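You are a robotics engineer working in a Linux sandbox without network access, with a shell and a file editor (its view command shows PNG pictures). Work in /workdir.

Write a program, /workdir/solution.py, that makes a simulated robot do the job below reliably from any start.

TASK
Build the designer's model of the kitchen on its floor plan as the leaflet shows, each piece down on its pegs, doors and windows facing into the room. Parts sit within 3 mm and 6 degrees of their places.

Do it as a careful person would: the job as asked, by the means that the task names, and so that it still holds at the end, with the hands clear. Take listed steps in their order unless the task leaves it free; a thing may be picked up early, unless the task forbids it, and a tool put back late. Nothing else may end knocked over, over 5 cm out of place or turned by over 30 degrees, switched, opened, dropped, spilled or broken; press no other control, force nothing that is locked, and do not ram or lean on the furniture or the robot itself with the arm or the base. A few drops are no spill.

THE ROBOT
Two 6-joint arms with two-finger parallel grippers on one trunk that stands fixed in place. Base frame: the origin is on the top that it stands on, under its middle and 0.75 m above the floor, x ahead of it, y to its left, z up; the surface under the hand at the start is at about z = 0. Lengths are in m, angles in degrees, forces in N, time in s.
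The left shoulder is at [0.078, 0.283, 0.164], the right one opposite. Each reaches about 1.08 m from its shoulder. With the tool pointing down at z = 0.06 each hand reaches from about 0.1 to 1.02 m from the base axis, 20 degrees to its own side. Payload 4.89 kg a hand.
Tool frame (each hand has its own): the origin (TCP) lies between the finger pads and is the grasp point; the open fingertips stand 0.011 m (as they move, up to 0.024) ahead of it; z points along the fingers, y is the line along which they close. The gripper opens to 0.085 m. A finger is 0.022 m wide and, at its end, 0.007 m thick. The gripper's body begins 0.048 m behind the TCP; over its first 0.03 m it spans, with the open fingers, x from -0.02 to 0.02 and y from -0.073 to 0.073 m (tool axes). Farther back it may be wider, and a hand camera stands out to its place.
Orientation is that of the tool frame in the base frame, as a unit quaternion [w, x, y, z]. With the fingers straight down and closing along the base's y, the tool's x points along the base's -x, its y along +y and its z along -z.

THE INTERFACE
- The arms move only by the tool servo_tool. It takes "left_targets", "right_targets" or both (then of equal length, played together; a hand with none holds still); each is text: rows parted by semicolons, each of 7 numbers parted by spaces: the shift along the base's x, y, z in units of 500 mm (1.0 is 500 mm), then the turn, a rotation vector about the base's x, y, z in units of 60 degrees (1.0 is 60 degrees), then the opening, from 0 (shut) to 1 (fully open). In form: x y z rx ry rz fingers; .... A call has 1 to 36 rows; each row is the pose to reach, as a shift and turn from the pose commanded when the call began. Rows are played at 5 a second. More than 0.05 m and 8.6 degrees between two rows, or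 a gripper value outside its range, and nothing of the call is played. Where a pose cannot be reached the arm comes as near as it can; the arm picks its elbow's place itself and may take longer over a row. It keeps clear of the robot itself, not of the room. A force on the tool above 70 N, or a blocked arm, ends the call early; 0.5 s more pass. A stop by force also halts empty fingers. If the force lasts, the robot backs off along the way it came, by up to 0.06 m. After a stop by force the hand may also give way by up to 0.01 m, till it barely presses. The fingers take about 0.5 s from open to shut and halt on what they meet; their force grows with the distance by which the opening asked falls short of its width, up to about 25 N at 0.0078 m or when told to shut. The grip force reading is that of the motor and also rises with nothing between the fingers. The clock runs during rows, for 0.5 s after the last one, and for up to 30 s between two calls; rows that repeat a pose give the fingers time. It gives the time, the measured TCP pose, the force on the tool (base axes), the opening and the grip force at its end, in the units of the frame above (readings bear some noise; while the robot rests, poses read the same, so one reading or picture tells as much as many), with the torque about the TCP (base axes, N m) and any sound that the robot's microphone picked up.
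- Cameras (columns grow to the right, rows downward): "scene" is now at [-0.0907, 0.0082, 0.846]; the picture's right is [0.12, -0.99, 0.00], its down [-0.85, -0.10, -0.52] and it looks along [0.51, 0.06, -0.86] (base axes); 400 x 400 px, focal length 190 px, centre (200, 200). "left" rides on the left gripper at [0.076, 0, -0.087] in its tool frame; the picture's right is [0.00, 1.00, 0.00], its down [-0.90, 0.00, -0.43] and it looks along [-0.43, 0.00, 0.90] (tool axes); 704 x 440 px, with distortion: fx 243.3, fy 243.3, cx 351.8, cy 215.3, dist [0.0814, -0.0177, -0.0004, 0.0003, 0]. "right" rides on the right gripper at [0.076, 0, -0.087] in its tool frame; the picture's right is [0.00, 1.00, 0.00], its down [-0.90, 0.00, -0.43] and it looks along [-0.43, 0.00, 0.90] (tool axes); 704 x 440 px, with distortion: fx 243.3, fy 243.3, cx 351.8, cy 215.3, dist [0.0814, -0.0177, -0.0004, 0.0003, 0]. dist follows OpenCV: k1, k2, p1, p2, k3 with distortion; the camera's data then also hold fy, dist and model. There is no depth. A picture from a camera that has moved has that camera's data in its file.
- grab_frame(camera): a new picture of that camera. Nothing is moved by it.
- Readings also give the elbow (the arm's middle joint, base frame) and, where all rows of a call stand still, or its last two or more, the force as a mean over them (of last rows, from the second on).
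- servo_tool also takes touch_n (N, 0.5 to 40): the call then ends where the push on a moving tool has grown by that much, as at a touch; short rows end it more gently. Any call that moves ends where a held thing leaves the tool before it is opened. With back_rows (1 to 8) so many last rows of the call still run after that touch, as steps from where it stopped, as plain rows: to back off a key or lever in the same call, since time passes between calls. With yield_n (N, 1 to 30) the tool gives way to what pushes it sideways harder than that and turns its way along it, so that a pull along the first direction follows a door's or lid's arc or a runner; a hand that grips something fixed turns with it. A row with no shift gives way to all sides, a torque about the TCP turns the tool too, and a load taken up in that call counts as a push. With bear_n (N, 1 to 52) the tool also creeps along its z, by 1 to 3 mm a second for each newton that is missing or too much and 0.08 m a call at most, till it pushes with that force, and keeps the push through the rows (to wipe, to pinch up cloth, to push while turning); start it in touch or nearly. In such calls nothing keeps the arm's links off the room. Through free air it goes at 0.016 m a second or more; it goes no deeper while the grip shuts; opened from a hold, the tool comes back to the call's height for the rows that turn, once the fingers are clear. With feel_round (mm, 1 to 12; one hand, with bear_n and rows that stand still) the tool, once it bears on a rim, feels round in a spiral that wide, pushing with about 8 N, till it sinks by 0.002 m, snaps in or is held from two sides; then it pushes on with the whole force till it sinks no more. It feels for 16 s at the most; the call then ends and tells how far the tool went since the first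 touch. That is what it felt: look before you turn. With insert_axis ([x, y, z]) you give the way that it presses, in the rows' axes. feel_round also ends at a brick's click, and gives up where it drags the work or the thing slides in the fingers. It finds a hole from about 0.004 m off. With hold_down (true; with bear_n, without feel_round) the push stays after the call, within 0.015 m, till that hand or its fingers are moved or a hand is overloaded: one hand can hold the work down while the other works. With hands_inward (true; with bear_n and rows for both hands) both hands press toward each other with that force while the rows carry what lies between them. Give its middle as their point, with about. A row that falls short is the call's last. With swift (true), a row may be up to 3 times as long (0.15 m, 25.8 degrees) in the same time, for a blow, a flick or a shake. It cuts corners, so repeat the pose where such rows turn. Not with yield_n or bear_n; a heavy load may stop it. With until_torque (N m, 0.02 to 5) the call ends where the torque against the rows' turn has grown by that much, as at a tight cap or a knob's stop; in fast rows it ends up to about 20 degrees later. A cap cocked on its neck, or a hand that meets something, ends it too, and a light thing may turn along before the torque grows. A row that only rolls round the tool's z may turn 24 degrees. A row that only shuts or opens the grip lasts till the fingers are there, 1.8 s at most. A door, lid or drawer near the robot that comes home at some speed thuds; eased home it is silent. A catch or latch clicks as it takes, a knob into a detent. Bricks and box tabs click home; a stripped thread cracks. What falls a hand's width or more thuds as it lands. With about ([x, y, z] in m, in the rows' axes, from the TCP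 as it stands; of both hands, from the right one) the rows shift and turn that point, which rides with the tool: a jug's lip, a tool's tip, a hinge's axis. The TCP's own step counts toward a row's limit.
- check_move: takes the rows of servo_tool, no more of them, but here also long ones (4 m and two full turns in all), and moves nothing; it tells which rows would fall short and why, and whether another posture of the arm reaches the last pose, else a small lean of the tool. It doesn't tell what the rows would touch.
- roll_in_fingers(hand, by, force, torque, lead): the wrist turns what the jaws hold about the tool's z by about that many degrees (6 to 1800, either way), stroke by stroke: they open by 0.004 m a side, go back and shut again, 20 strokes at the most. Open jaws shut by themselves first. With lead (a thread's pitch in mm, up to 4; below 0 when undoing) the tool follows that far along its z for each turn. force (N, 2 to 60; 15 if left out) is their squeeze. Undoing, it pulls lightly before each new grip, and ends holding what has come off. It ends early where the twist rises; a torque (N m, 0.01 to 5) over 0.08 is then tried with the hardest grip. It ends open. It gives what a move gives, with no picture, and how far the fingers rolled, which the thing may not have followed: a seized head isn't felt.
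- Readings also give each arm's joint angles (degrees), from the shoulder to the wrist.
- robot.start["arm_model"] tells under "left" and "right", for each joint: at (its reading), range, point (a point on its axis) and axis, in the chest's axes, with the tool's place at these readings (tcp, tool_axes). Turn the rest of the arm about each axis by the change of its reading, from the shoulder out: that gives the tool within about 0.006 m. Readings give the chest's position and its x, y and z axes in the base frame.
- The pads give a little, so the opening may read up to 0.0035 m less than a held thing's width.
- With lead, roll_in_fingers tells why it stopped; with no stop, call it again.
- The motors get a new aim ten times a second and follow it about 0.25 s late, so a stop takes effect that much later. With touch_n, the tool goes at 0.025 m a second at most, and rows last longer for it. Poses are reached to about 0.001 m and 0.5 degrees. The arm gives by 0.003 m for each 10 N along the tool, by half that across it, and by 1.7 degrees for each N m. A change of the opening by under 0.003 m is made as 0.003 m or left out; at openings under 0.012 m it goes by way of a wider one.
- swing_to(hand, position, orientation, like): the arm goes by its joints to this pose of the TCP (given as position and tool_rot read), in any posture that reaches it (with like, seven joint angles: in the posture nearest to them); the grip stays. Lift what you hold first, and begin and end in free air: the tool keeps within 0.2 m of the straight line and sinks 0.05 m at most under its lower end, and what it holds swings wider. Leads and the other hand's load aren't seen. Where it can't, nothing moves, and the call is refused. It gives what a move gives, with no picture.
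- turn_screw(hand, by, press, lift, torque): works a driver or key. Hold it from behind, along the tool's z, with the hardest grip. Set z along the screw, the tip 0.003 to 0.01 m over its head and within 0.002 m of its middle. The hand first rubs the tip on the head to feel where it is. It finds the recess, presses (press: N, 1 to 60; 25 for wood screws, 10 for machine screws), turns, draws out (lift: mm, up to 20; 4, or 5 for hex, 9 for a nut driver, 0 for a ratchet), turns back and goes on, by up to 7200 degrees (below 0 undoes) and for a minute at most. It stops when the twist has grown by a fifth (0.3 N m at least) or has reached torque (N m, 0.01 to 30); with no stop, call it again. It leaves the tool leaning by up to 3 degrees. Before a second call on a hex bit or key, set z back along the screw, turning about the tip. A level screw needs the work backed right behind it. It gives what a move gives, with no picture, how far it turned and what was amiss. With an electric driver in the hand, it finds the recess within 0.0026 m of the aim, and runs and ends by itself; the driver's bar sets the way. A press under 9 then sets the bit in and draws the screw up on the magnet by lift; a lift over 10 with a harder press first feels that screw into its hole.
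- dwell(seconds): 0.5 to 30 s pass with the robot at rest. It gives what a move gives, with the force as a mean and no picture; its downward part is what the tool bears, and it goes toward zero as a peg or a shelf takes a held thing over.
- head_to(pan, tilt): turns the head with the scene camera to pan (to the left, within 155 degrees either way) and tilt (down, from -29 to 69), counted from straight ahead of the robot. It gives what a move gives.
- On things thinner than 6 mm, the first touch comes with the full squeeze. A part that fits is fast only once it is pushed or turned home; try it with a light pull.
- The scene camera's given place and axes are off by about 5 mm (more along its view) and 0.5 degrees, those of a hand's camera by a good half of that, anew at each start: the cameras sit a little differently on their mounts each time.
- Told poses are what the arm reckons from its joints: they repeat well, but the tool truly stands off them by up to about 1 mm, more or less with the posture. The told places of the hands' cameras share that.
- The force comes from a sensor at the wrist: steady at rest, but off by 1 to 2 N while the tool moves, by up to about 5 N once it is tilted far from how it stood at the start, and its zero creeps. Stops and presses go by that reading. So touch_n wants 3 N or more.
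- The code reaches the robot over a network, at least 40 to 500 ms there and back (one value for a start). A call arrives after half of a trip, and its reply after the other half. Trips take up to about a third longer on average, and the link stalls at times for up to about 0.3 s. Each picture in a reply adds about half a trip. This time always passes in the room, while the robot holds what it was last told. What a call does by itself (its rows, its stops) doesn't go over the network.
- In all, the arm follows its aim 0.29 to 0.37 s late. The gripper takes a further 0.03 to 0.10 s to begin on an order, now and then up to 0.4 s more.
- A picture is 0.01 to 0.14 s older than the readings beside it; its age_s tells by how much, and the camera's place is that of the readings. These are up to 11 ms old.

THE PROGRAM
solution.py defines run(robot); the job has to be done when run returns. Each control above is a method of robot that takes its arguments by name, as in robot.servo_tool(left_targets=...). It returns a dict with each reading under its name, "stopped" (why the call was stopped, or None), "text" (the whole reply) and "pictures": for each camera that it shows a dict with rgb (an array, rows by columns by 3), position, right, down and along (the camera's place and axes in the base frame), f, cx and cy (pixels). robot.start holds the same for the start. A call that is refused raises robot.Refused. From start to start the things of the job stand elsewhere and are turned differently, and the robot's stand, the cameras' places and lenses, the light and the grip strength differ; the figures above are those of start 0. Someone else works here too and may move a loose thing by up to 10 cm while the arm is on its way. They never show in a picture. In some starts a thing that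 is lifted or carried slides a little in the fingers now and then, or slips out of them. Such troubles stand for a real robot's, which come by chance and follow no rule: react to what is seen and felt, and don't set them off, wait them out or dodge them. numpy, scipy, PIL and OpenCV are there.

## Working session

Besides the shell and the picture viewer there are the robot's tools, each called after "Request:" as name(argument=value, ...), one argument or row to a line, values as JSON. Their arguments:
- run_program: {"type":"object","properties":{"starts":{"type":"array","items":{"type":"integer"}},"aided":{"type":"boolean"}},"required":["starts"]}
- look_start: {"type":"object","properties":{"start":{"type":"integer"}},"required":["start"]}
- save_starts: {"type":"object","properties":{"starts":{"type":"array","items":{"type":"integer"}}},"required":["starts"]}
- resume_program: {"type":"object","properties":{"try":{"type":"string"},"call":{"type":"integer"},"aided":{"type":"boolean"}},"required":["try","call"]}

Start 0 reads:
time: 0.0
left_position: [0.5258, 0.3471, 0.3613]
left_tool_rot: [0.001, 0.0, 1.0, -0.001]
left_contact_force: [0.0, 0.0, 0.0]
left_torque: [0.0, 0.0, 0.0]
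left_width: 0.0853
left_gripper_force: 0.0
left_joint angles: [-7.7, -5.4, 0.0, 93.1, 87.7, 89.9, -7.7]
left_elbow: [0.0211, 0.4079, 0.587]
right_position: [0.5544, -0.0878, 0.3425]
right_tool_rot: [0.0, 0.001, 1.0, 0.0]
right_contact_force: [0.0, 0.0, 0.0]
right_torque: [0.0, 0.0, 0.0]
right_width: 0.0853
right_gripper_force: 0.0
right_joint angles: [20.9, 12.0, 0.0, 77.3, 89.3, 90.0, 21.0]
right_elbow: [0.1399, -0.3819, 0.5801]
chest position: [-0.0001, 0.0001, 0.1639]
chest axes: [[1.0, -0.0004, 0.0], [0.0004, 1.0, 0.0], [0.0, 0.0, 1.0]]
head pan, tilt: [6.8, 58.8]
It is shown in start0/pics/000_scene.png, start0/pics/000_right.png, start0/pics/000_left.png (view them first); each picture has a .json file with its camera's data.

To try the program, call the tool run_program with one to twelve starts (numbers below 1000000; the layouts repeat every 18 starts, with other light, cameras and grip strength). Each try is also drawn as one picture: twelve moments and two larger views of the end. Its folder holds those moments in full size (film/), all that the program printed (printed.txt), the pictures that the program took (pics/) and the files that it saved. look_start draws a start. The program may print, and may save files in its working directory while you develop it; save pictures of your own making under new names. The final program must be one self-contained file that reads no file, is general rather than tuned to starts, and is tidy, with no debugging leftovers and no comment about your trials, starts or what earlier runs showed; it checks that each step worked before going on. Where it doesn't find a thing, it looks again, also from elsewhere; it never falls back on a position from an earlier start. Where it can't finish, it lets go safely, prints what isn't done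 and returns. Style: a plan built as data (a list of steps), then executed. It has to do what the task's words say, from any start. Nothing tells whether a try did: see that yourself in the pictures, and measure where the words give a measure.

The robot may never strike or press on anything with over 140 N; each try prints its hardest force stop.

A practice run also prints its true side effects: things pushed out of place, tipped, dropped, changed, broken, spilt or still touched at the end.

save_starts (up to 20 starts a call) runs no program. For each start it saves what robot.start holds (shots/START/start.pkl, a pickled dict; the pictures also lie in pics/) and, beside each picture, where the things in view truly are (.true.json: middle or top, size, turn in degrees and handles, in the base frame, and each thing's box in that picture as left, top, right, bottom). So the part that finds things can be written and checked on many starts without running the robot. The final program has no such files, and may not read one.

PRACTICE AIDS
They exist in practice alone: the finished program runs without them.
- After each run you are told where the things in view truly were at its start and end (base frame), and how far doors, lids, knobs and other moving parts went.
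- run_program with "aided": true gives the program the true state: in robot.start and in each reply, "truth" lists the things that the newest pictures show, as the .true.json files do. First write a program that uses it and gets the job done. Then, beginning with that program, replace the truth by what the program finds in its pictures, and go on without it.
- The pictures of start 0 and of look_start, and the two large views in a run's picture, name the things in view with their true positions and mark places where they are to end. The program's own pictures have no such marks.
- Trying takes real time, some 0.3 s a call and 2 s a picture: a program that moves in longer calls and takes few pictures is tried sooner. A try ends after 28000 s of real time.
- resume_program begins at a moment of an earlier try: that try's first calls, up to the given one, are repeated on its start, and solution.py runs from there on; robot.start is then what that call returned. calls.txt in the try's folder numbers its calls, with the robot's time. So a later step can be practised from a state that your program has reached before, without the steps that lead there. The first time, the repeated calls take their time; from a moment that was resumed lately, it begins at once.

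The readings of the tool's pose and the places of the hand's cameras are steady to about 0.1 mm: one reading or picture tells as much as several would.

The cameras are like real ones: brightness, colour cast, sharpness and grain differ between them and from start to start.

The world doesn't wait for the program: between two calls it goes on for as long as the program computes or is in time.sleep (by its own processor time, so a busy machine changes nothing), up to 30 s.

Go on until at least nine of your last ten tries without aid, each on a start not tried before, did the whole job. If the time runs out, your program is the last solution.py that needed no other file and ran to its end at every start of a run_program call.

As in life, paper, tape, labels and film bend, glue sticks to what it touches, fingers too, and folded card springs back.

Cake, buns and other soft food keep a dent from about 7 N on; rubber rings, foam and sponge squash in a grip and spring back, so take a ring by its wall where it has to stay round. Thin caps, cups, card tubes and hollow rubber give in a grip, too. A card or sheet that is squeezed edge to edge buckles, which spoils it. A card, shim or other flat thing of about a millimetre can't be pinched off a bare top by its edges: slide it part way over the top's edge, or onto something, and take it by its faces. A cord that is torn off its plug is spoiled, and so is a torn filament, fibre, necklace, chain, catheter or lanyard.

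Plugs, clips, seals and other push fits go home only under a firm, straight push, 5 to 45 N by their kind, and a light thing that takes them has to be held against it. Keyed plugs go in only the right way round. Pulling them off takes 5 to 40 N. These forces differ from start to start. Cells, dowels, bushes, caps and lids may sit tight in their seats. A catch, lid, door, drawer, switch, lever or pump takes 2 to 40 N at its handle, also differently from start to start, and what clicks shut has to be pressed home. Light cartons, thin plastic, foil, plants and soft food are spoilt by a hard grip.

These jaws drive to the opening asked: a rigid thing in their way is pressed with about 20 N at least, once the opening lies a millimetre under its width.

```bash
cd /workdir; ls -laR . | head -50; cat start0/pics/*.json
```

```text
.:
total 16
drwxr-xr-x  4 agent agent 4096 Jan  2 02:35 .
drwxr-xr-x 22 root  root  4096 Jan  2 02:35 ..
drwxr-xr-x  2 agent agent 4096 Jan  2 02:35 pics
drwxr-xr-x  3 agent agent 4096 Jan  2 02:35 start0

./pics:
total 8
drwxr-xr-x 2 agent agent 4096 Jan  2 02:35 .
drwxr-xr-x 4 agent agent 4096 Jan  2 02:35 ..

./start0:
total 12
drwxr-xr-x 3 agent agent 4096 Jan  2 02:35 .
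drwxr-xr-x 4 agent agent 4096 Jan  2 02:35 ..
drwxr-xr-x 2 agent agent 4096 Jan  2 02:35 pics

./start0/pics:
total 1164
drwxr-xr-x 2 agent agent   4096 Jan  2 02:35 .
drwxr-xr-x 3 agent agent   4096 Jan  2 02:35 ..
-rw-r--r-- 1 agent agent    275 Jan  1  1970 000_left.json
-rw-r--r-- 1 agent agent 434564 Jan  1  1970 000_left.png
-rw-r--r-- 1 agent agent    271 Jan  1  1970 000_right.json
-rw-r--r-- 1 agent agent 435916 Jan  1  1970 000_right.png
-rw-r--r-- 1 agent agent    195 Jan  1  1970 000_scene.json
-rw-r--r-- 1 agent agent 291509 Jan  1  1970 000_scene.png
{"position": [0.4492, 0.3471, 0.449], "right": [-0.0009, 1.0, -0.0024], "down": [0.9028, 0.0019, 0.4301], "along": [0.4301, -0.0018, -0.9028], "f": 243.3, "cx": 351.8, "cy": 215.3, "fy": 243.3, "dist": [0.0814, -0.0177, -0.0004, 0.0003, 0], "model": "radial", "age_s": 0.039}{"position": [0.478, -0.0872, 0.429], "right": [-0.0, 1.0, -0.001], "down": [0.9032, 0.0005, 0.4292], "along": [0.4292, -0.0008, -0.9032], "f": 243.3, "cx": 351.8, "cy": 215.3, "fy": 243.3, "dist": [0.0814, -0.0177, -0.0004, 0.0003, 0], "model": "radial", "age_s": 0.053}{"position": [-0.0907, 0.0082, 0.846], "right": [0.1177, -0.993, 0.0], "down": [-0.8494, -0.1007, -0.518], "along": [0.5144, 0.061, -0.8554], "f": 189.9, "cx": 200.0, "cy": 200.0, "age_s": 0.028}
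```

View /workdir/start0/pics/000_scene.png

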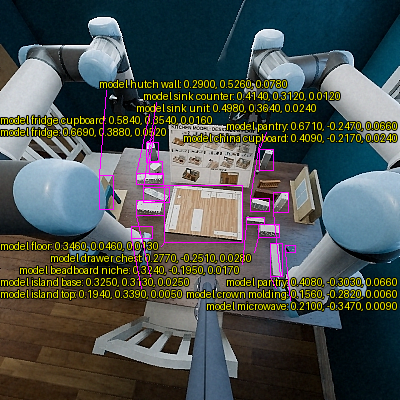

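View /workdir/start0/pics/000_right.png

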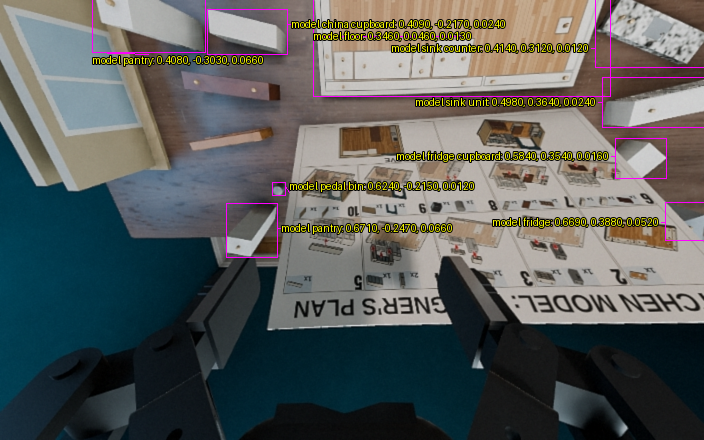

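View /workdir/start0/pics/000_left.png

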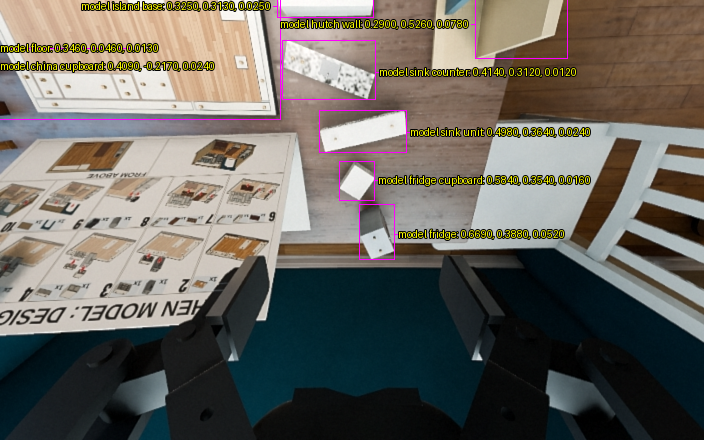

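Request:
save_starts(
  starts=[0,1,2,3,4,5,6,7,8,9,10,11,12,13,14,15,16,17],
)

```text
shots/0: start.pkl, pics/000_scene.true.json, pics/000_right.true.json, pics/000_left.true.json
shots/1: start.pkl, pics/000_scene.true.json, pics/000_right.true.json, pics/000_left.true.json
shots/2: start.pkl, pics/000_scene.true.json, pics/000_right.true.json, pics/000_left.true.json
shots/3: start.pkl, pics/000_scene.true.json, pics/000_right.true.json, pics/000_left.true.json
shots/4: start.pkl, pics/000_scene.true.json, pics/000_right.true.json, pics/000_left.true.json
shots/5: start.pkl, pics/000_scene.true.json, pics/000_right.true.json, pics/000_left.true.json
shots/6: start.pkl, pics/000_scene.true.json, pics/000_right.true.json, pics/000_left.true.json
shots/7: start.pkl, pics/000_scene.true.json, pics/000_right.true.json, pics/000_left.true.json
shots/8: start.pkl, pics/000_scene.true.json, pics/000_right.true.json, pics/000_left.true.json
shots/9: start.pkl, pics/000_scene.true.json, pics/000_right.true.json, pics/000_left.true.json
shots/10: start.pkl, pics/000_scene.true.json, pics/000_right.true.json, pics/000_left.true.json
shots/11: start.pkl, pics/000_scene.true.json, pics/000_right.true.json, pics/000_left.true.json
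shots/12: start.pkl, pics/000_scene.true.json, pics/000_right.true.json, pics/000_left.true.json
shots/13: start.pkl, pics/000_scene.true.json, pics/000_right.true.json, pics/000_left.true.json
shots/14: start.pkl, pics/000_scene.true.json, pics/000_right.true.json, pics/000_left.true.json
shots/15: start.pkl, pics/000_scene.true.json, pics/000_right.true.json, pics/000_left.true.json
shots/16: start.pkl, pics/000_scene.true.json, pics/000_right.true.json, pics/000_left.true.json
shots/17: start.pkl, pics/000_scene.true.json, pics/000_right.true.json, pics/000_left.true.json
```

Request:
look_start(
  start=1,
)

```text
time: 0.0
left_position: [0.4622, 0.3794, 0.273]
left_tool_rot: [0.0, 0.0, 1.0, 0.0]
left_contact_force: [0.0, 0.0, 0.0]
left_torque: [0.0, 0.0, 0.0]
left_width: 0.0851
left_gripper_force: 0.1
left_joint angles: [-13.6, -14.5, 0.0, 113.3, 98.9, 90.0, -13.6]
left_elbow: [-0.041, 0.3881, 0.576]
right_position: [0.5524, -0.0974, 0.2642]
right_tool_rot: [0.0, 0.001, 1.0, 0.001]
right_contact_force: [0.0, 0.0, 0.0]
right_torque: [0.0, 0.0, 0.0]
right_width: 0.0851
right_gripper_force: 0.0
right_joint angles: [20.1, 12.0, 0.0, 88.8, 100.9, 90.0, 20.1]
right_elbow: [0.14, -0.3832, 0.58]
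chest position: [-0.0001, 0.0003, 0.1641]
chest axes: [[1.0, -0.0004, 0.0], [0.0004, 1.0, 0.0], [0.0, 0.0, 1.0]]
head pan, tilt: [5.3, 66.5]
pictures: runs/002_start1/pics/000_scene.png, runs/002_start1/pics/000_right.png, runs/002_start1/pics/000_left.png
```

```bash
cd /workdir; ls shots/0 shots/0/pics; cat shots/0/pics/000_scene.true.json; echo; python3 -c "
import pickle
s=pickle.load(open('shots/0/start.pkl','rb'))
for k,v in s.items():
    if k=='pictures':
        for c,p in v.items(): print(c,{a:(b if a!='rgb' else b.shape) for a,b in p.items()})
    else: print(k,repr(v))
"; nproc; free -g; python3 -V; pip list 2>/dev/null
```

```text
shots/0:
pics
start.pkl

shots/0/pics:
000_left.json
000_left.png
000_left.true.json
000_right.json
000_right.png
000_right.true.json
000_scene.json
000_scene.png
000_scene.true.json
{"time_s": 0.0, "things": [{"name": "model floor", "centre": [0.346, 0.046, 0.013], "size": [0.356, 0.262, 0.026], "yaw": -89.0, "tilt": 0, "foot_top_z": [0.0, 0.026], "box": [164, 185, 242, 242]}, {"name": "model drawer chest", "centre": [0.277, -0.251, 0.028], "size": [0.079, 0.033, 0.056], "yaw": -90.0, "tilt": 0, "foot_top_z": [0.0, 0.056], "box": [258, 224, 279, 237]}, {"name": "model beadboard niche", "centre": [0.324, -0.195, 0.017], "size": [0.079, 0.018, 0.033], "yaw": -90.0, "tilt": 0, "foot_top_z": [0.0, 0.033], "box": [246, 217, 264, 224]}, {"name": "model china cupboard", "centre": [0.409, -0.217, 0.024], "size": [0.079, 0.022, 0.047], "yaw": -100.0, "tilt": 0, "foot_top_z": [0.0, 0.047], "box": [250, 198, 269, 211]}, {"name": "model pantry", "centre": [0.671, -0.247, 0.066], "size": [0.027, 0.033, 0.131], "yaw": -13.0, "tilt": 0, "foot_top_z": [0.0, 0.131], "box": [259, 149, 273, 170]}, {"name": "model pantry", "centre": [0.408, -0.303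, 0.066], "size": [0.027, 0.033, 0.131], "yaw": -100.0, "tilt": 0, "foot_top_z": [0.0, 0.131], "box": [273, 192, 288, 212]}, {"name": "model crown molding", "centre": [0.156, -0.282, 0.006], "size": [0.136, 0.033, 0.012], "yaw": 1.0, "tilt": 0, "foot_top_z": [0.0, 0.012], "box": [270, 243, 282, 276]}, {"name": "model fridge", "centre": [0.669, 0.388, 0.052], "size": [0.05, 0.042, 0.104], "yaw": -156.0, "tilt": 0, "foot_top_z": [0.0, 0.104], "box": [146, 142, 158, 162]}, {"name": "model fridge cupboard", "centre": [0.584, 0.354, 0.016], "size": [0.05, 0.042, 0.032], "yaw": 147.0, "tilt": 0, "foot_top_z": [0.0, 0.032], "box": [149, 161, 162, 174]}, {"name": "model island base", "centre": [0.325, 0.313, 0.025], "size": [0.048, 0.118, 0.049], "yaw": -180.0, "tilt": 0, "foot_top_z": [0.0, 0.049], "box": [136, 200, 164, 215]}, {"name": "model island top", "centre": [0.194, 0.339, 0.005], "size": [0.055, 0.126, 0.01], "yaw": 15.0, "tilt": 0, "foot_top_z": [0.0, 0.01], "box": [131, 226, 152, 238]}, {"name": "model sink unit", "centre": [0.498, 0.364, 0.024], "size": [0.032, 0.133, 0.047], "yaw": -168.0, "tilt": 0, "foot_top_z": [0.0, 0.047], "box": [136, 173, 163, 184]}, {"name": "model sink counter", "centre": [0.414, 0.312, 0.012], "size": [0.034, 0.135, 0.024], "yaw": 162.0, "tilt": 0, "foot_top_z": [0.0, 0.024], "box": [143, 187, 169, 202]}, {"name": "model microwave", "centre": [0.21, -0.347, 0.009], "size": [0.02, 0.028, 0.017], "yaw": 34.0, "tilt": 0, "foot_top_z": [0.0, 0.017], "box": [285, 245, 295, 252]}, {"name": "model pedal bin", "centre": [0.624, -0.215, 0.012], "size": [0.016, 0.016, 0.023], "yaw": 128.0, "tilt": 0, "foot_top_z": [0.0, 0.023]}, {"name": "model hutch wall", "centre": [0.29, 0.526, 0.078], "size": [0.224, 0.012, 0.14], "yaw": 4.0, "tilt": 0, "foot_top_z":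 [0.008, 0.148], "box": [99, 175, 113, 209]}]}
stopped None
text 'time: 0.0\nleft_position: [0.5258, 0.3471, 0.3613]\nleft_tool_rot: [0.001, 0.0, 1.0, -0.001]\nleft_contact_force: [0.0, 0.0, 0.0]\nleft_torque: [0.0, 0.0, 0.0]\nleft_width: 0.0853\nleft_gripper_force: 0.0\nleft_joint angles: [-7.7, -5.4, 0.0, 93.1, 87.7, 89.9, -7.7]\nleft_elbow: [0.0211, 0.4079, 0.587]\nright_position: [0.5544, -0.0878, 0.3425]\nright_tool_rot: [0.0, 0.001, 1.0, 0.0]\nright_contact_force: [0.0, 0.0, 0.0]\nright_torque: [0.0, 0.0, 0.0]\nright_width: 0.0853\nright_gripper_force: 0.0\nright_joint angles: [20.9, 12.0, 0.0, 77.3, 89.3, 90.0, 21.0]\nright_elbow: [0.1399, -0.3819, 0.5801]\nchest position: [-0.0001, 0.0001, 0.1639]\nchest axes: [[1.0, -0.0004, 0.0], [0.0004, 1.0, 0.0], [0.0, 0.0, 1.0]]\nhead pan, tilt: [6.8, 58.8]'
time 0.0
left_position [0.5258, 0.3471, 0.3613]
left_tool_rot [0.001, 0.0, 1.0, -0.001]
left_contact_force [0.0, 0.0, 0.0]
left_torque [0.0, 0.0, 0.0]
left_width 0.0853
left_gripper_force 0.0
left_joint angles [-7.7, -5.4, 0.0, 93.1, 87.7, 89.9, -7.7]
left_elbow [0.0211, 0.4079, 0.587]
right_position [0.5544, -0.0878, 0.3425]
right_tool_rot [0.0, 0.001, 1.0, 0.0]
right_contact_force [0.0, 0.0, 0.0]
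right_torque [0.0, 0.0, 0.0]
right_width 0.0853
right_gripper_force 0.0
right_joint angles [20.9, 12.0, 0.0, 77.3, 89.3, 90.0, 21.0]
right_elbow [0.1399, -0.3819, 0.5801]
chest position [-0.0001, 0.0001, 0.1639]
chest axes [[1.0, -0.0004, 0.0], [0.0004, 1.0, 0.0], [0.0, 0.0, 1.0]]
head pan, tilt [6.8, 58.8]
scene {'position': array([-0.0907,  0.0082,  0.846 ]), 'right': array([ 0.1177, -0.993 ,  0.    ]), 'down': array([-0.8494, -0.1007, -0.518 ]), 'along': array([ 0.5144,  0.061 , -0.8554]), 'f': 189.9, 'cx': 200.0, 'cy': 200.0, 'age_s': 0.028, 'rgb': (400, 400, 3)}
right {'position': array([ 0.478 , -0.0872,  0.429 ]), 'right': array([-0.   ,  1.   , -0.001]), 'down': array([9.032e-01, 5.000e-04, 4.292e-01]), 'along': array([ 4.292e-01, -8.000e-04, -9.032e-01]), 'f': 243.3, 'cx': 351.8, 'cy': 215.3, 'fy': 243.3, 'dist': array([ 0.0814, -0.0177, -0.0004,  0.0003,  0.    ]), 'model': 'radial', 'age_s': 0.053, 'rgb': (440, 704, 3)}
left {'position': array([0.4492, 0.3471, 0.449 ]), 'right': array([-9.0e-04,  1.0e+00, -2.4e-03]), 'down': array([0.9028, 0.0019, 0.4301]), 'along': array([ 0.4301, -0.0018, -0.9028]), 'f': 243.3, 'cx': 351.8, 'cy': 215.3, 'fy': 243.3, 'dist': array([ 0.0814, -0.0177, -0.0004,  0.0003,  0.    ]), 'model': 'radial', 'age_s': 0.039, 'rgb': (440, 704, 3)}
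arm_model {'left': {'at': [-7.67, -5.43, 0.0, 93.06, 87.71, 89.93, -7.66], 'range': [[-170.0, 170.0], [-95.0, 112.0], [0.0, 0.0], [2.0, 164.0], [-66.0, 273.0], [-170.0, 170.0], [-175.0, 175.0]], 'point': [[0.06, 0.42, 0.0], [0.0784, 0.2832, 0.0], [0.0784, 0.2832, 0.0], [0.0211, 0.4077, 0.4231], [0.4093, 0.46, 0.4393], [0.4262, 0.3341, 0.4393], [0.5254, 0.3473, 0.3394]], 'axis': [[0.0, 0.0, -1.0], [-0.1334, 0.9911, 0.0], [0.0, 0.0, 0.0], [-0.1334, 0.9911, 0.0], [0.1334, -0.9911, 0.0], [0.9911, 0.1334, 0.0013], [-0.0015, 0.001, 1.0]], 'slides': [False, False, False, False, False, False, False], 'tcp': [0.5257, 0.3472, 0.1974], 'tool_axes': [[-1.0, -0.0001, -0.0015], [-0.0001, 1.0, -0.001], [0.0015, -0.001, -1.0]]}, 'right': {'at': [20.91, 12.0, 0.0, 77.3, 89.33, 90.0, 20.96], 'range': [[-170.0, 170.0], [-95.0, 112.0], [0.0, 0.0], [2.0, 164.0], [-66.0, 273.0], [-170.0, 170.0], [-175.0, 175.0]], 'point': [[0.06, -0.42, 0.0], [0.0107, -0.2911, 0.0], [0.0107, -0.2911, 0.0], [0.1401, -0.3819, 0.4157], [0.5062, -0.242, 0.4205], [0.4609, -0.1234, 0.4205], [0.5543, -0.0876, 0.3206]], 'axis': [[0.0, 0.0, 1.0], [-0.357, 0.9341, 0.0], [0.0, 0.0, 0.0], [-0.357, 0.9341, 0.0], [0.357, -0.9341, 0.0], [-0.9341, -0.357, -0.0004], [0.0004, 0.0001, -1.0]], 'slides': [False, False, False, False, False, False, False], 'tcp': [0.5544, -0.0876, 0.1785], 'tool_axes': [[-1.0, 0.0008, -0.0004], [0.0008, 1.0, 0.0001], [0.0004, 0.0001, -1.0]]}}
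2
               total        used        free      shared  buff/cache   available
Mem:               3           0           3           0           0           3
Swap:              0           0           0
Python 3.13.15
```

View /workdir/runs/002_start1/pics/000_scene.png

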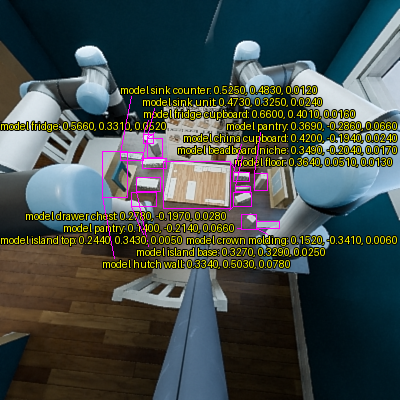

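View /workdir/runs/002_start1/pics/000_right.png

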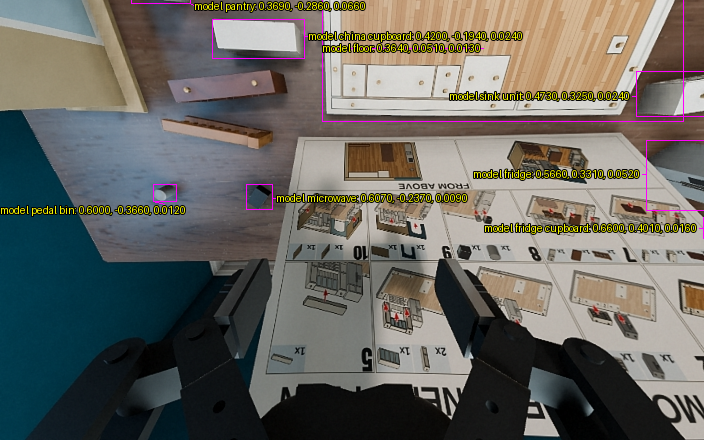

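```bash
cd /workdir; python3 -c "
import json,glob
for s in range(18):
    d={}
    for c in ['scene','left','right']:
        for t in json.load(open(f'shots/{s}/pics/000_{c}.true.json'))['things']:
            d[(t['name'],tuple(t['centre']))]=t
    print('---',s,len(d))
    for k,t in sorted(d.items()):
        print('  ',t['name'][6:].ljust(18),t['centre'],t['size'],t['yaw'],t['tilt'],t['foot_top_z'],[k for k in t if k not in ('name','centre','size','yaw','tilt','foot_top_z','box')])
" > alltruth.txt; head -150 alltruth.txt; python3 -c "import cv2, scipy, numpy, PIL; print(cv2.__version__, scipy.__version__, numpy.__version__, PIL.__version__)"; python3 -c "import matplotlib" ; python3 -c "import torch"; python3 -c "import sklearn"; which gcc g++ cc
```

```text
--- 0 16
   beadboard niche    [0.324, -0.195, 0.017] [0.079, 0.018, 0.033] -90.0 0 [0.0, 0.033] []
   china cupboard     [0.409, -0.217, 0.024] [0.079, 0.022, 0.047] -100.0 0 [0.0, 0.047] []
   crown molding      [0.156, -0.282, 0.006] [0.136, 0.033, 0.012] 1.0 0 [0.0, 0.012] []
   drawer chest       [0.277, -0.251, 0.028] [0.079, 0.033, 0.056] -90.0 0 [0.0, 0.056] []
   floor              [0.346, 0.046, 0.013] [0.356, 0.262, 0.026] -89.0 0 [0.0, 0.026] []
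   fridge             [0.669, 0.388, 0.052] [0.05, 0.042, 0.104] -156.0 0 [0.0, 0.104] []
   fridge cupboard    [0.584, 0.354, 0.016] [0.05, 0.042, 0.032] 147.0 0 [0.0, 0.032] []
   hutch wall         [0.29, 0.526, 0.078] [0.224, 0.012, 0.14] 4.0 0 [0.008, 0.148] []
   island base        [0.325, 0.313, 0.025] [0.048, 0.118, 0.049] -180.0 0 [0.0, 0.049] []
   island top         [0.194, 0.339, 0.005] [0.055, 0.126, 0.01] 15.0 0 [0.0, 0.01] []
   microwave          [0.21, -0.347, 0.009] [0.02, 0.028, 0.017] 34.0 0 [0.0, 0.017] []
   pantry             [0.408, -0.303, 0.066] [0.027, 0.033, 0.131] -100.0 0 [0.0, 0.131] []
   pantry             [0.671, -0.247, 0.066] [0.027, 0.033, 0.131] -13.0 0 [0.0, 0.131] []
   pedal bin          [0.624, -0.215, 0.012] [0.016, 0.016, 0.023] 128.0 0 [0.0, 0.023] []
   sink counter       [0.414, 0.312, 0.012] [0.034, 0.135, 0.024] 162.0 0 [0.0, 0.024] []
   sink unit          [0.498, 0.364, 0.024] [0.032, 0.133, 0.047] -168.0 0 [0.0, 0.047] []
--- 1 16
   beadboard niche    [0.349, -0.204, 0.017] [0.079, 0.018, 0.033] -83.0 0 [0.0, 0.033] []
   china cupboard     [0.42, -0.194, 0.024] [0.079, 0.022, 0.047] -91.0 0 [0.0, 0.047] []
   crown molding      [0.152, -0.341, 0.006] [0.136, 0.033, 0.012] -86.0 0 [0.0, 0.012] []
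   drawer chest       [0.278, -0.197, 0.028] [0.079, 0.033, 0.056] 118.0 0 [0.0, 0.056] []
   floor              [0.364, 0.051, 0.013] [0.356, 0.262, 0.026] -91.0 0 [0.0, 0.026] []
   fridge             [0.566, 0.331, 0.052] [0.05, 0.042, 0.104] 43.0 0 [0.0, 0.104] []
   fridge cupboard    [0.66, 0.401, 0.016] [0.05, 0.042, 0.032] 77.0 0 [0.0, 0.032] []
   hutch wall         [0.334, 0.503, 0.078] [0.224, 0.012, 0.14] -4.0 0 [0.008, 0.148] []
   island base        [0.327, 0.329, 0.025] [0.048, 0.118, 0.049] 177.0 0 [0.0, 0.049] []
   island top         [0.244, 0.343, 0.005] [0.055, 0.126, 0.01] -8.0 0 [0.0, 0.01] []
   microwave          [0.607, -0.237, 0.009] [0.02, 0.028, 0.017] -129.0 0 [0.0, 0.017] []
   pantry             [0.14, -0.214, 0.066] [0.027, 0.033, 0.131] -40.0 0 [0.0, 0.131] []
   pantry             [0.369, -0.286, 0.066] [0.027, 0.033, 0.131] -92.0 0 [0.0, 0.131] []
   pedal bin          [0.6, -0.366, 0.012] [0.016, 0.016, 0.023] -66.0 0 [0.0, 0.023] []
   sink counter       [0.525, 0.483, 0.012] [0.034, 0.135, 0.024] -5.0 0 [0.0, 0.024] []
   sink unit          [0.473, 0.325, 0.024] [0.032, 0.133, 0.047] -172.0 0 [0.0, 0.047] []
--- 2 16
   arch               [0.318, 0.48, 0.078] [0.116, 0.012, 0.14] -2.0 0 [0.008, 0.148] []
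   beadboard niche    [0.263, -0.283, 0.017] [0.079, 0.018, 0.033] -50.0 0 [0.0, 0.033] []
   china cupboard     [0.389, -0.202, 0.024] [0.079, 0.022, 0.047] 70.0 0 [0.0, 0.047] []
   crown molding      [0.272, -0.189, 0.006] [0.136, 0.033, 0.012] -2.0 0 [0.0, 0.012] []
   drawer chest       [0.625, -0.249, 0.028] [0.079, 0.033, 0.056] -155.0 0 [0.0, 0.056] []
   floor              [0.35, 0.058, 0.013] [0.356, 0.262, 0.026] -94.0 0 [0.0, 0.026] []
   fridge             [0.601, 0.327, 0.052] [0.05, 0.042, 0.104] -62.0 0 [0.0, 0.104] []
   fridge cupboard    [0.513, 0.328, 0.016] [0.05, 0.042, 0.032] 71.0 0 [0.0, 0.032] []
   hutch wall         [0.319, 0.53, 0.078] [0.224, 0.012, 0.14] -2.0 0 [0.008, 0.148] []
   island base        [0.367, 0.336, 0.025] [0.048, 0.118, 0.049] 93.0 0 [0.0, 0.049] []
   microwave          [0.403, -0.304, 0.009] [0.02, 0.028, 0.017] -51.0 0 [0.0, 0.017] []
   pantry             [0.253, 0.151, 0.034] [0.027, 0.033, 0.131] -173.0 90 [0.02, 0.047] []
   pantry             [0.555, -0.447, 0.066] [0.027, 0.033, 0.131] 98.0 0 [0.0, 0.131] []
   patio door wall    [0.37, -0.377, 0.071] [0.012, 0.236, 0.125] -89.0 0 [0.008, 0.133] []
   sink counter       [0.448, 0.41, 0.012] [0.034, 0.135, 0.024] 83.0 0 [0.0, 0.024] []
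   sink unit          [0.629, 0.447, 0.024] [0.032, 0.133, 0.047] -180.0 0 [0.0, 0.047] []
--- 3 16
   arch               [0.353, 0.46, 0.078] [0.116, 0.012, 0.14] 0.0 0 [0.008, 0.148] []
   beadboard niche    [0.363, -0.257, 0.017] [0.079, 0.018, 0.033] -97.0 0 [0.0, 0.033] []
   china cupboard     [0.554, -0.352, 0.024] [0.079, 0.022, 0.047] 102.0 0 [0.0, 0.047] []
   crown molding      [0.1, -0.227, 0.006] [0.136, 0.033, 0.012] -10.0 0 [0.0, 0.012] []
   drawer chest       [0.302, -0.201, 0.028] [0.079, 0.033, 0.056] -80.0 0 [0.0, 0.056] []
   floor              [0.351, 0.041, 0.013] [0.356, 0.262, 0.026] -88.0 0 [0.0, 0.026] []
   fridge             [0.537, 0.488, 0.052] [0.05, 0.042, 0.104] 57.0 0 [0.0, 0.104] []
   fridge cupboard    [0.579, 0.327, 0.016] [0.05, 0.042, 0.032] -26.0 0 [0.0, 0.032] []
   hutch wall         [0.353, 0.51, 0.078] [0.224, 0.012, 0.14] 0.0 0 [0.008, 0.148] []
   island base        [0.331, 0.323, 0.025] [0.048, 0.118, 0.049] -175.0 0 [0.0, 0.049] []
   microwave          [0.43, -0.329, 0.009] [0.02, 0.028, 0.017] 111.0 0 [0.0, 0.017] []
   pantry             [0.311, -0.329, 0.066] [0.027, 0.033, 0.131] -168.0 0 [0.0, 0.131] []
   pantry             [0.421, -0.265, 0.066] [0.027, 0.033, 0.131] 148.0 0 [0.0, 0.131] []
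   patio door wall    [0.33, -0.405, 0.071] [0.012, 0.236, 0.125] -97.0 0 [0.008, 0.133] []
   sink counter       [0.407, 0.32, 0.012] [0.034, 0.135, 0.024] -171.0 0 [0.0, 0.024] []
   sink unit          [0.493, 0.337, 0.024] [0.032, 0.133, 0.047] -173.0 0 [0.0, 0.047] []
--- 4 16
   arch               [0.444, 0.493, 0.078] [0.116, 0.012, 0.14] 2.0 0 [0.008, 0.148] []
   beadboard niche    [0.299, -0.186, 0.017] [0.079, 0.018, 0.033] 90.0 0 [0.0, 0.033] []
   china cupboard     [0.388, -0.244, 0.024] [0.079, 0.022, 0.047] -60.0 0 [0.0, 0.047] []
   crown molding      [0.253, -0.263, 0.006] [0.136, 0.033, 0.012] -90.0 0 [0.0, 0.012] []
   drawer chest       [0.138, -0.238, 0.028] [0.079, 0.033, 0.056] -44.0 0 [0.0, 0.056] []
   floor              [0.362, 0.054, 0.013] [0.356, 0.262, 0.026] -91.0 0 [0.0, 0.026] []
   fridge             [0.632, 0.312, 0.052] [0.05, 0.042, 0.104] 90.0 0 [0.0, 0.104] []
   fridge cupboard    [0.626, 0.443, 0.016] [0.05, 0.042, 0.032] 61.0 0 [0.0, 0.032] []
   hutch wall         [0.442, 0.543, 0.078] [0.224, 0.012, 0.14] 2.0 0 [0.008, 0.148] []
   island base        [0.33, 0.361, 0.025] [0.048, 0.118, 0.049] 178.0 0 [0.0, 0.049] []
   microwave          [0.569, -0.381, 0.009] [0.02, 0.028, 0.017] -99.0 0 [0.0, 0.017] []
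   pantry             [0.405, -0.318, 0.066] [0.027, 0.033, 0.131] -75.0 0 [0.0, 0.131] []
   pantry             [0.578, -0.265, 0.066] [0.027, 0.033, 0.131] 138.0 0 [0.0, 0.131] []
   patio door wall    [0.339, -0.388, 0.071] [0.012, 0.236, 0.125] -86.0 0 [0.008, 0.133] []
   sink counter       [0.403, 0.366, 0.012] [0.034, 0.135, 0.024] 175.0 0 [0.0, 0.024] []
   sink unit          [0.507, 0.328, 0.024] [0.032, 0.133, 0.047] -122.0 0 [0.0, 0.047] []
--- 5 16
   arch               [0.338, 0.349, 0.078] [0.116, 0.012, 0.14] 5.0 0 [0.008, 0.148] []
   beadboard niche    [0.347, -0.347, 0.017] [0.079, 0.018, 0.033] 104.0 0 [0.0, 0.033] []
   china cupboard     [0.407, -0.332, 0.024] [0.079, 0.022, 0.047] -87.0 0 [0.0, 0.047] []
   crown molding      [0.232, -0.414, 0.006] [0.136, 0.033, 0.012] 2.0 0 [0.0, 0.012] []
   drawer chest       [0.17, -0.291, 0.028] [0.079, 0.033, 0.056] -136.0 0 [0.0, 0.056] []
   floor              [0.36, -0.049, 0.013] [0.356, 0.262, 0.026] -85.0 0 [0.0, 0.026] []
   fridge             [0.555, 0.314, 0.052] [0.05, 0.042, 0.104] -69.0 0 [0.0, 0.104] []
   fridge cupboard    [0.54, 0.226, 0.016] [0.05, 0.042, 0.032] 150.0 0 [0.0, 0.032] []
   hutch wall         [0.334, 0.398, 0.078] [0.224, 0.012, 0.14] 5.0 0 [0.008, 0.148] []
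   island base        [0.333, 0.241, 0.025] [0.048, 0.118, 0.049] -180.0 0 [0.0, 0.049] []
   island top         [0.253, 0.234, 0.005] [0.055, 0.126, 0.01] 8.0 0 [0.0, 0.01] []
   pantry             [0.61, -0.353, 0.066] [0.027, 0.033, 0.131] -110.0 0 [0.0, 0.131] []
   patio door wall    [0.373, -0.478, 0.071] [0.012, 0.236, 0.125] -90.0 0 [0.008, 0.133] []
   pedal bin          [0.657, -0.349, 0.012] [0.016, 0.016, 0.023] 96.0 0 [0.0, 0.023] []
   sink counter       [0.412, 0.223, 0.012] [0.034, 0.135, 0.024] 179.0 0 [0.0, 0.024] []
   sink unit          [0.472, 0.235, 0.024] [0.032, 0.133, 0.047] 178.0 0 [0.0, 0.047] []
--- 6 16
   beadboard niche    [0.357, -0.264, 0.017] [0.079, 0.018, 0.033] -100.0 0 [0.0, 0.033] []
   china cupboard     [0.41, -0.267, 0.024] [0.079, 0.022, 0.047] -76.0 0 [0.0, 0.047] []
   crown molding      [0.11, -0.263, 0.006] [0.136, 0.033, 0.012] -154.0 0 [0.0, 0.012] []
   drawer chest       [0.291, -0.237, 0.028] [0.079, 0.033, 0.056] -106.0 0 [0.0, 0.056] []
   floor              [0.365, 0.004, 0.013] [0.356, 0.262, 0.026] -93.0 0 [0.0, 0.026] []
   fridge             [0.551, 0.284, 0.052] [0.05, 0.042, 0.104] -21.0 0 [0.0, 0.104] []
   fridge cupboard    [0.654, 0.351, 0.016] [0.05, 0.042, 0.032] -152.0 0 [0.0, 0.032] []
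   hutch wall         [0.378, 0.472, 0.078] [0.224, 0.012, 0.14] -1.0 0 [0.008, 0.148] []
   island base        [0.333, 0.301, 0.025] [0.048, 0.118, 0.049] -176.0 0 [0.0, 0.049] []
   island top         [0.222, 0.318, 0.005] [0.055, 0.126, 0.01] 91.0 0 [0.0, 0.01] []
   microwave          [0.425, -0.344, 0.009] [0.02, 0.028, 0.017] 178.0 0 [0.0, 0.017] []
   pantry             [0.572, -0.27, 0.066] [0.027, 0.033, 0.131] 86.0 0 [0.0, 0.131] []
   pantry             [0.583, -0.384, 0.066] [0.027, 0.033, 0.131] -154.0 0 [0.0, 0.131] []
   pedal bin          [0.384, -0.34, 0.012] [0.016, 0.016, 0.023] -32.0 0 [0.0, 0.023] []
   sink counter       [0.414, 0.313, 0.012] [0.034, 0.135, 0.024] 178.0 0 [0.0, 0.024] []
   sink unit          [0.472, 0.279, 0.024] [0.032, 0.133, 0.047] 176.0 0 [0.0, 0.047] []
--- 7 16
   beadboard niche    [0.427, -0.17, 0.017] [0.079, 0.018, 0.033] -2.0 0 [0.0, 0.033] []
   china cupboard     [0.106, -0.171, 0.024] [0.079, 0.022, 0.047] -83.0 0 [0.0, 0.047] []
   crown molding      [0.188, -0.202, 0.006] [0.136, 0.033, 0.012] -96.0 0 [0.0, 0.012] []
   drawer chest       [0.301, -0.254, 0.028] [0.079, 0.033, 0.056] -81.0 0 [0.0, 0.056] []
   floor              [0.368, 0.037, 0.013] [0.356, 0.262, 0.026] -89.0 0 [0.0, 0.026] []
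   fridge             [0.62, 0.332, 0.052] [0.05, 0.042, 0.104] 68.0 0 [0.0, 0.104] []
   fridge cupboard    [0.543, 0.323, 0.016] [0.05, 0.042, 0.032] -102.0 0 [0.0, 0.032] []
   hutch wall         [0.345, 0.514, 0.078] [0.224, 0.012, 0.14] 2.0 0 [0.008, 0.148] []
   island base        [0.632, 0.448, 0.025] [0.048, 0.118, 0.049] -58.0 0 [0.0, 0.049] []
   island top         [0.257, 0.357, 0.005] [0.055, 0.126, 0.01] -8.0 0 [0.0, 0.01] []
   microwave          [0.4, -0.275, 0.009] [0.02, 0.028, 0.017] 157.0 0 [0.0, 0.017] []
   pantry             [0.601, -0.321, 0.066] [0.027, 0.033, 0.131] 12.0 0 [0.0, 0.131] []
   pantry             [0.651, -0.215, 0.066] [0.027, 0.033, 0.131] 167.0 0 [0.0, 0.131] []
   pedal bin          [0.469, -0.392, 0.012] [0.016, 0.016, 0.023] 24.0 0 [0.0, 0.023] []
   sink counter       [0.332, 0.316, 0.012] [0.034, 0.135, 0.024] 177.0 0 [0.0, 0.024] []
   sink unit          [0.472, 0.31, 0.024] [0.032, 0.133, 0.047] 177.0 0 [0.0, 0.047] []
--- 8 16
   beadboard niche    [0.361, -0.323, 0.017] [0.079, 0.018, 0.033] 1.0 0 [0.0, 0.033] []
   china cupboard     [0.41, -0.21, 0.024] [0.079, 0.022, 0.047] -95.0 0 [0.0, 0.047] []
   crown molding      [0.135, -0.2, 0.006] [0.136, 0.033, 0.012] 120.0 0 [0.0, 0.012] []
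   drawer chest       [0.345, -0.193, 0.028] [0.079, 0.033, 0.056] -69.0 0 [0.0, 0.056] []
   floor              [0.358, 0.049, 0.013] [0.356, 0.262, 0.026] -90.0 0 [0.0, 0.026] []
   fridge             [0.532, 0.329, 0.052] [0.05, 0.042, 0.104] -8.0 0 [0.0, 0.104] []
   fridge cupboard    [0.534, 0.459, 0.016] [0.05, 0.042, 0.032] -168.0 0 [0.0, 0.032] []
   hutch wall         [0.319, 0.539, 0.078] [0.224, 0.012, 0.14] -5.0 0 [0.008, 0.148] []
   island base        [0.32, 0.33, 0.025] [0.048, 0.118, 0.049] -178.0 0 [0.0, 0.049] []
   island top         [0.225, 0.367, 0.005] [0.055, 0.126, 0.01] 21.0 0 [0.0, 0.01] []
   microwave          [0.561, -0.401, 0.009] [0.02, 0.028, 0.017] 24.0 0 [0.0, 0.017] []
   pantry             [0.499, -0.367, 0.066] [0.027, 0.033, 0.131] -159.0 0 [0.0, 0.131] []
   pantry             [0.634, -0.202, 0.066] [0.027, 0.033, 0.131] -104.0 0 [0.0, 0.131] []
4.12.0 1.16.1 2.3.5 12.3.0Traceback (most recent call last):
  File "<string>", line 1, in <module>
    import matplotlib
ModuleNotFoundError: No module named 'matplotlib'
Traceback (most recent call last):
  File "<string>", line 1, in <module>
    import torch
ModuleNotFoundError: No module named 'torch'
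Traceback (most recent call last):
  File "<string>", line 1, in <module>
    import sklearn
ModuleNotFoundError: No module named 'sklearn'
which: no gcc in (/usr/local/sbin:/usr/local/bin:/usr/sbin:/usr/bin:/sbin:/bin)
which: no g++ in (/usr/local/sbin:/usr/local/bin:/usr/sbin:/usr/bin:/sbin:/bin)
which: no cc in (/usr/local/sbin:/usr/local/bin:/usr/sbin:/usr/bin:/sbin:/bin)
```

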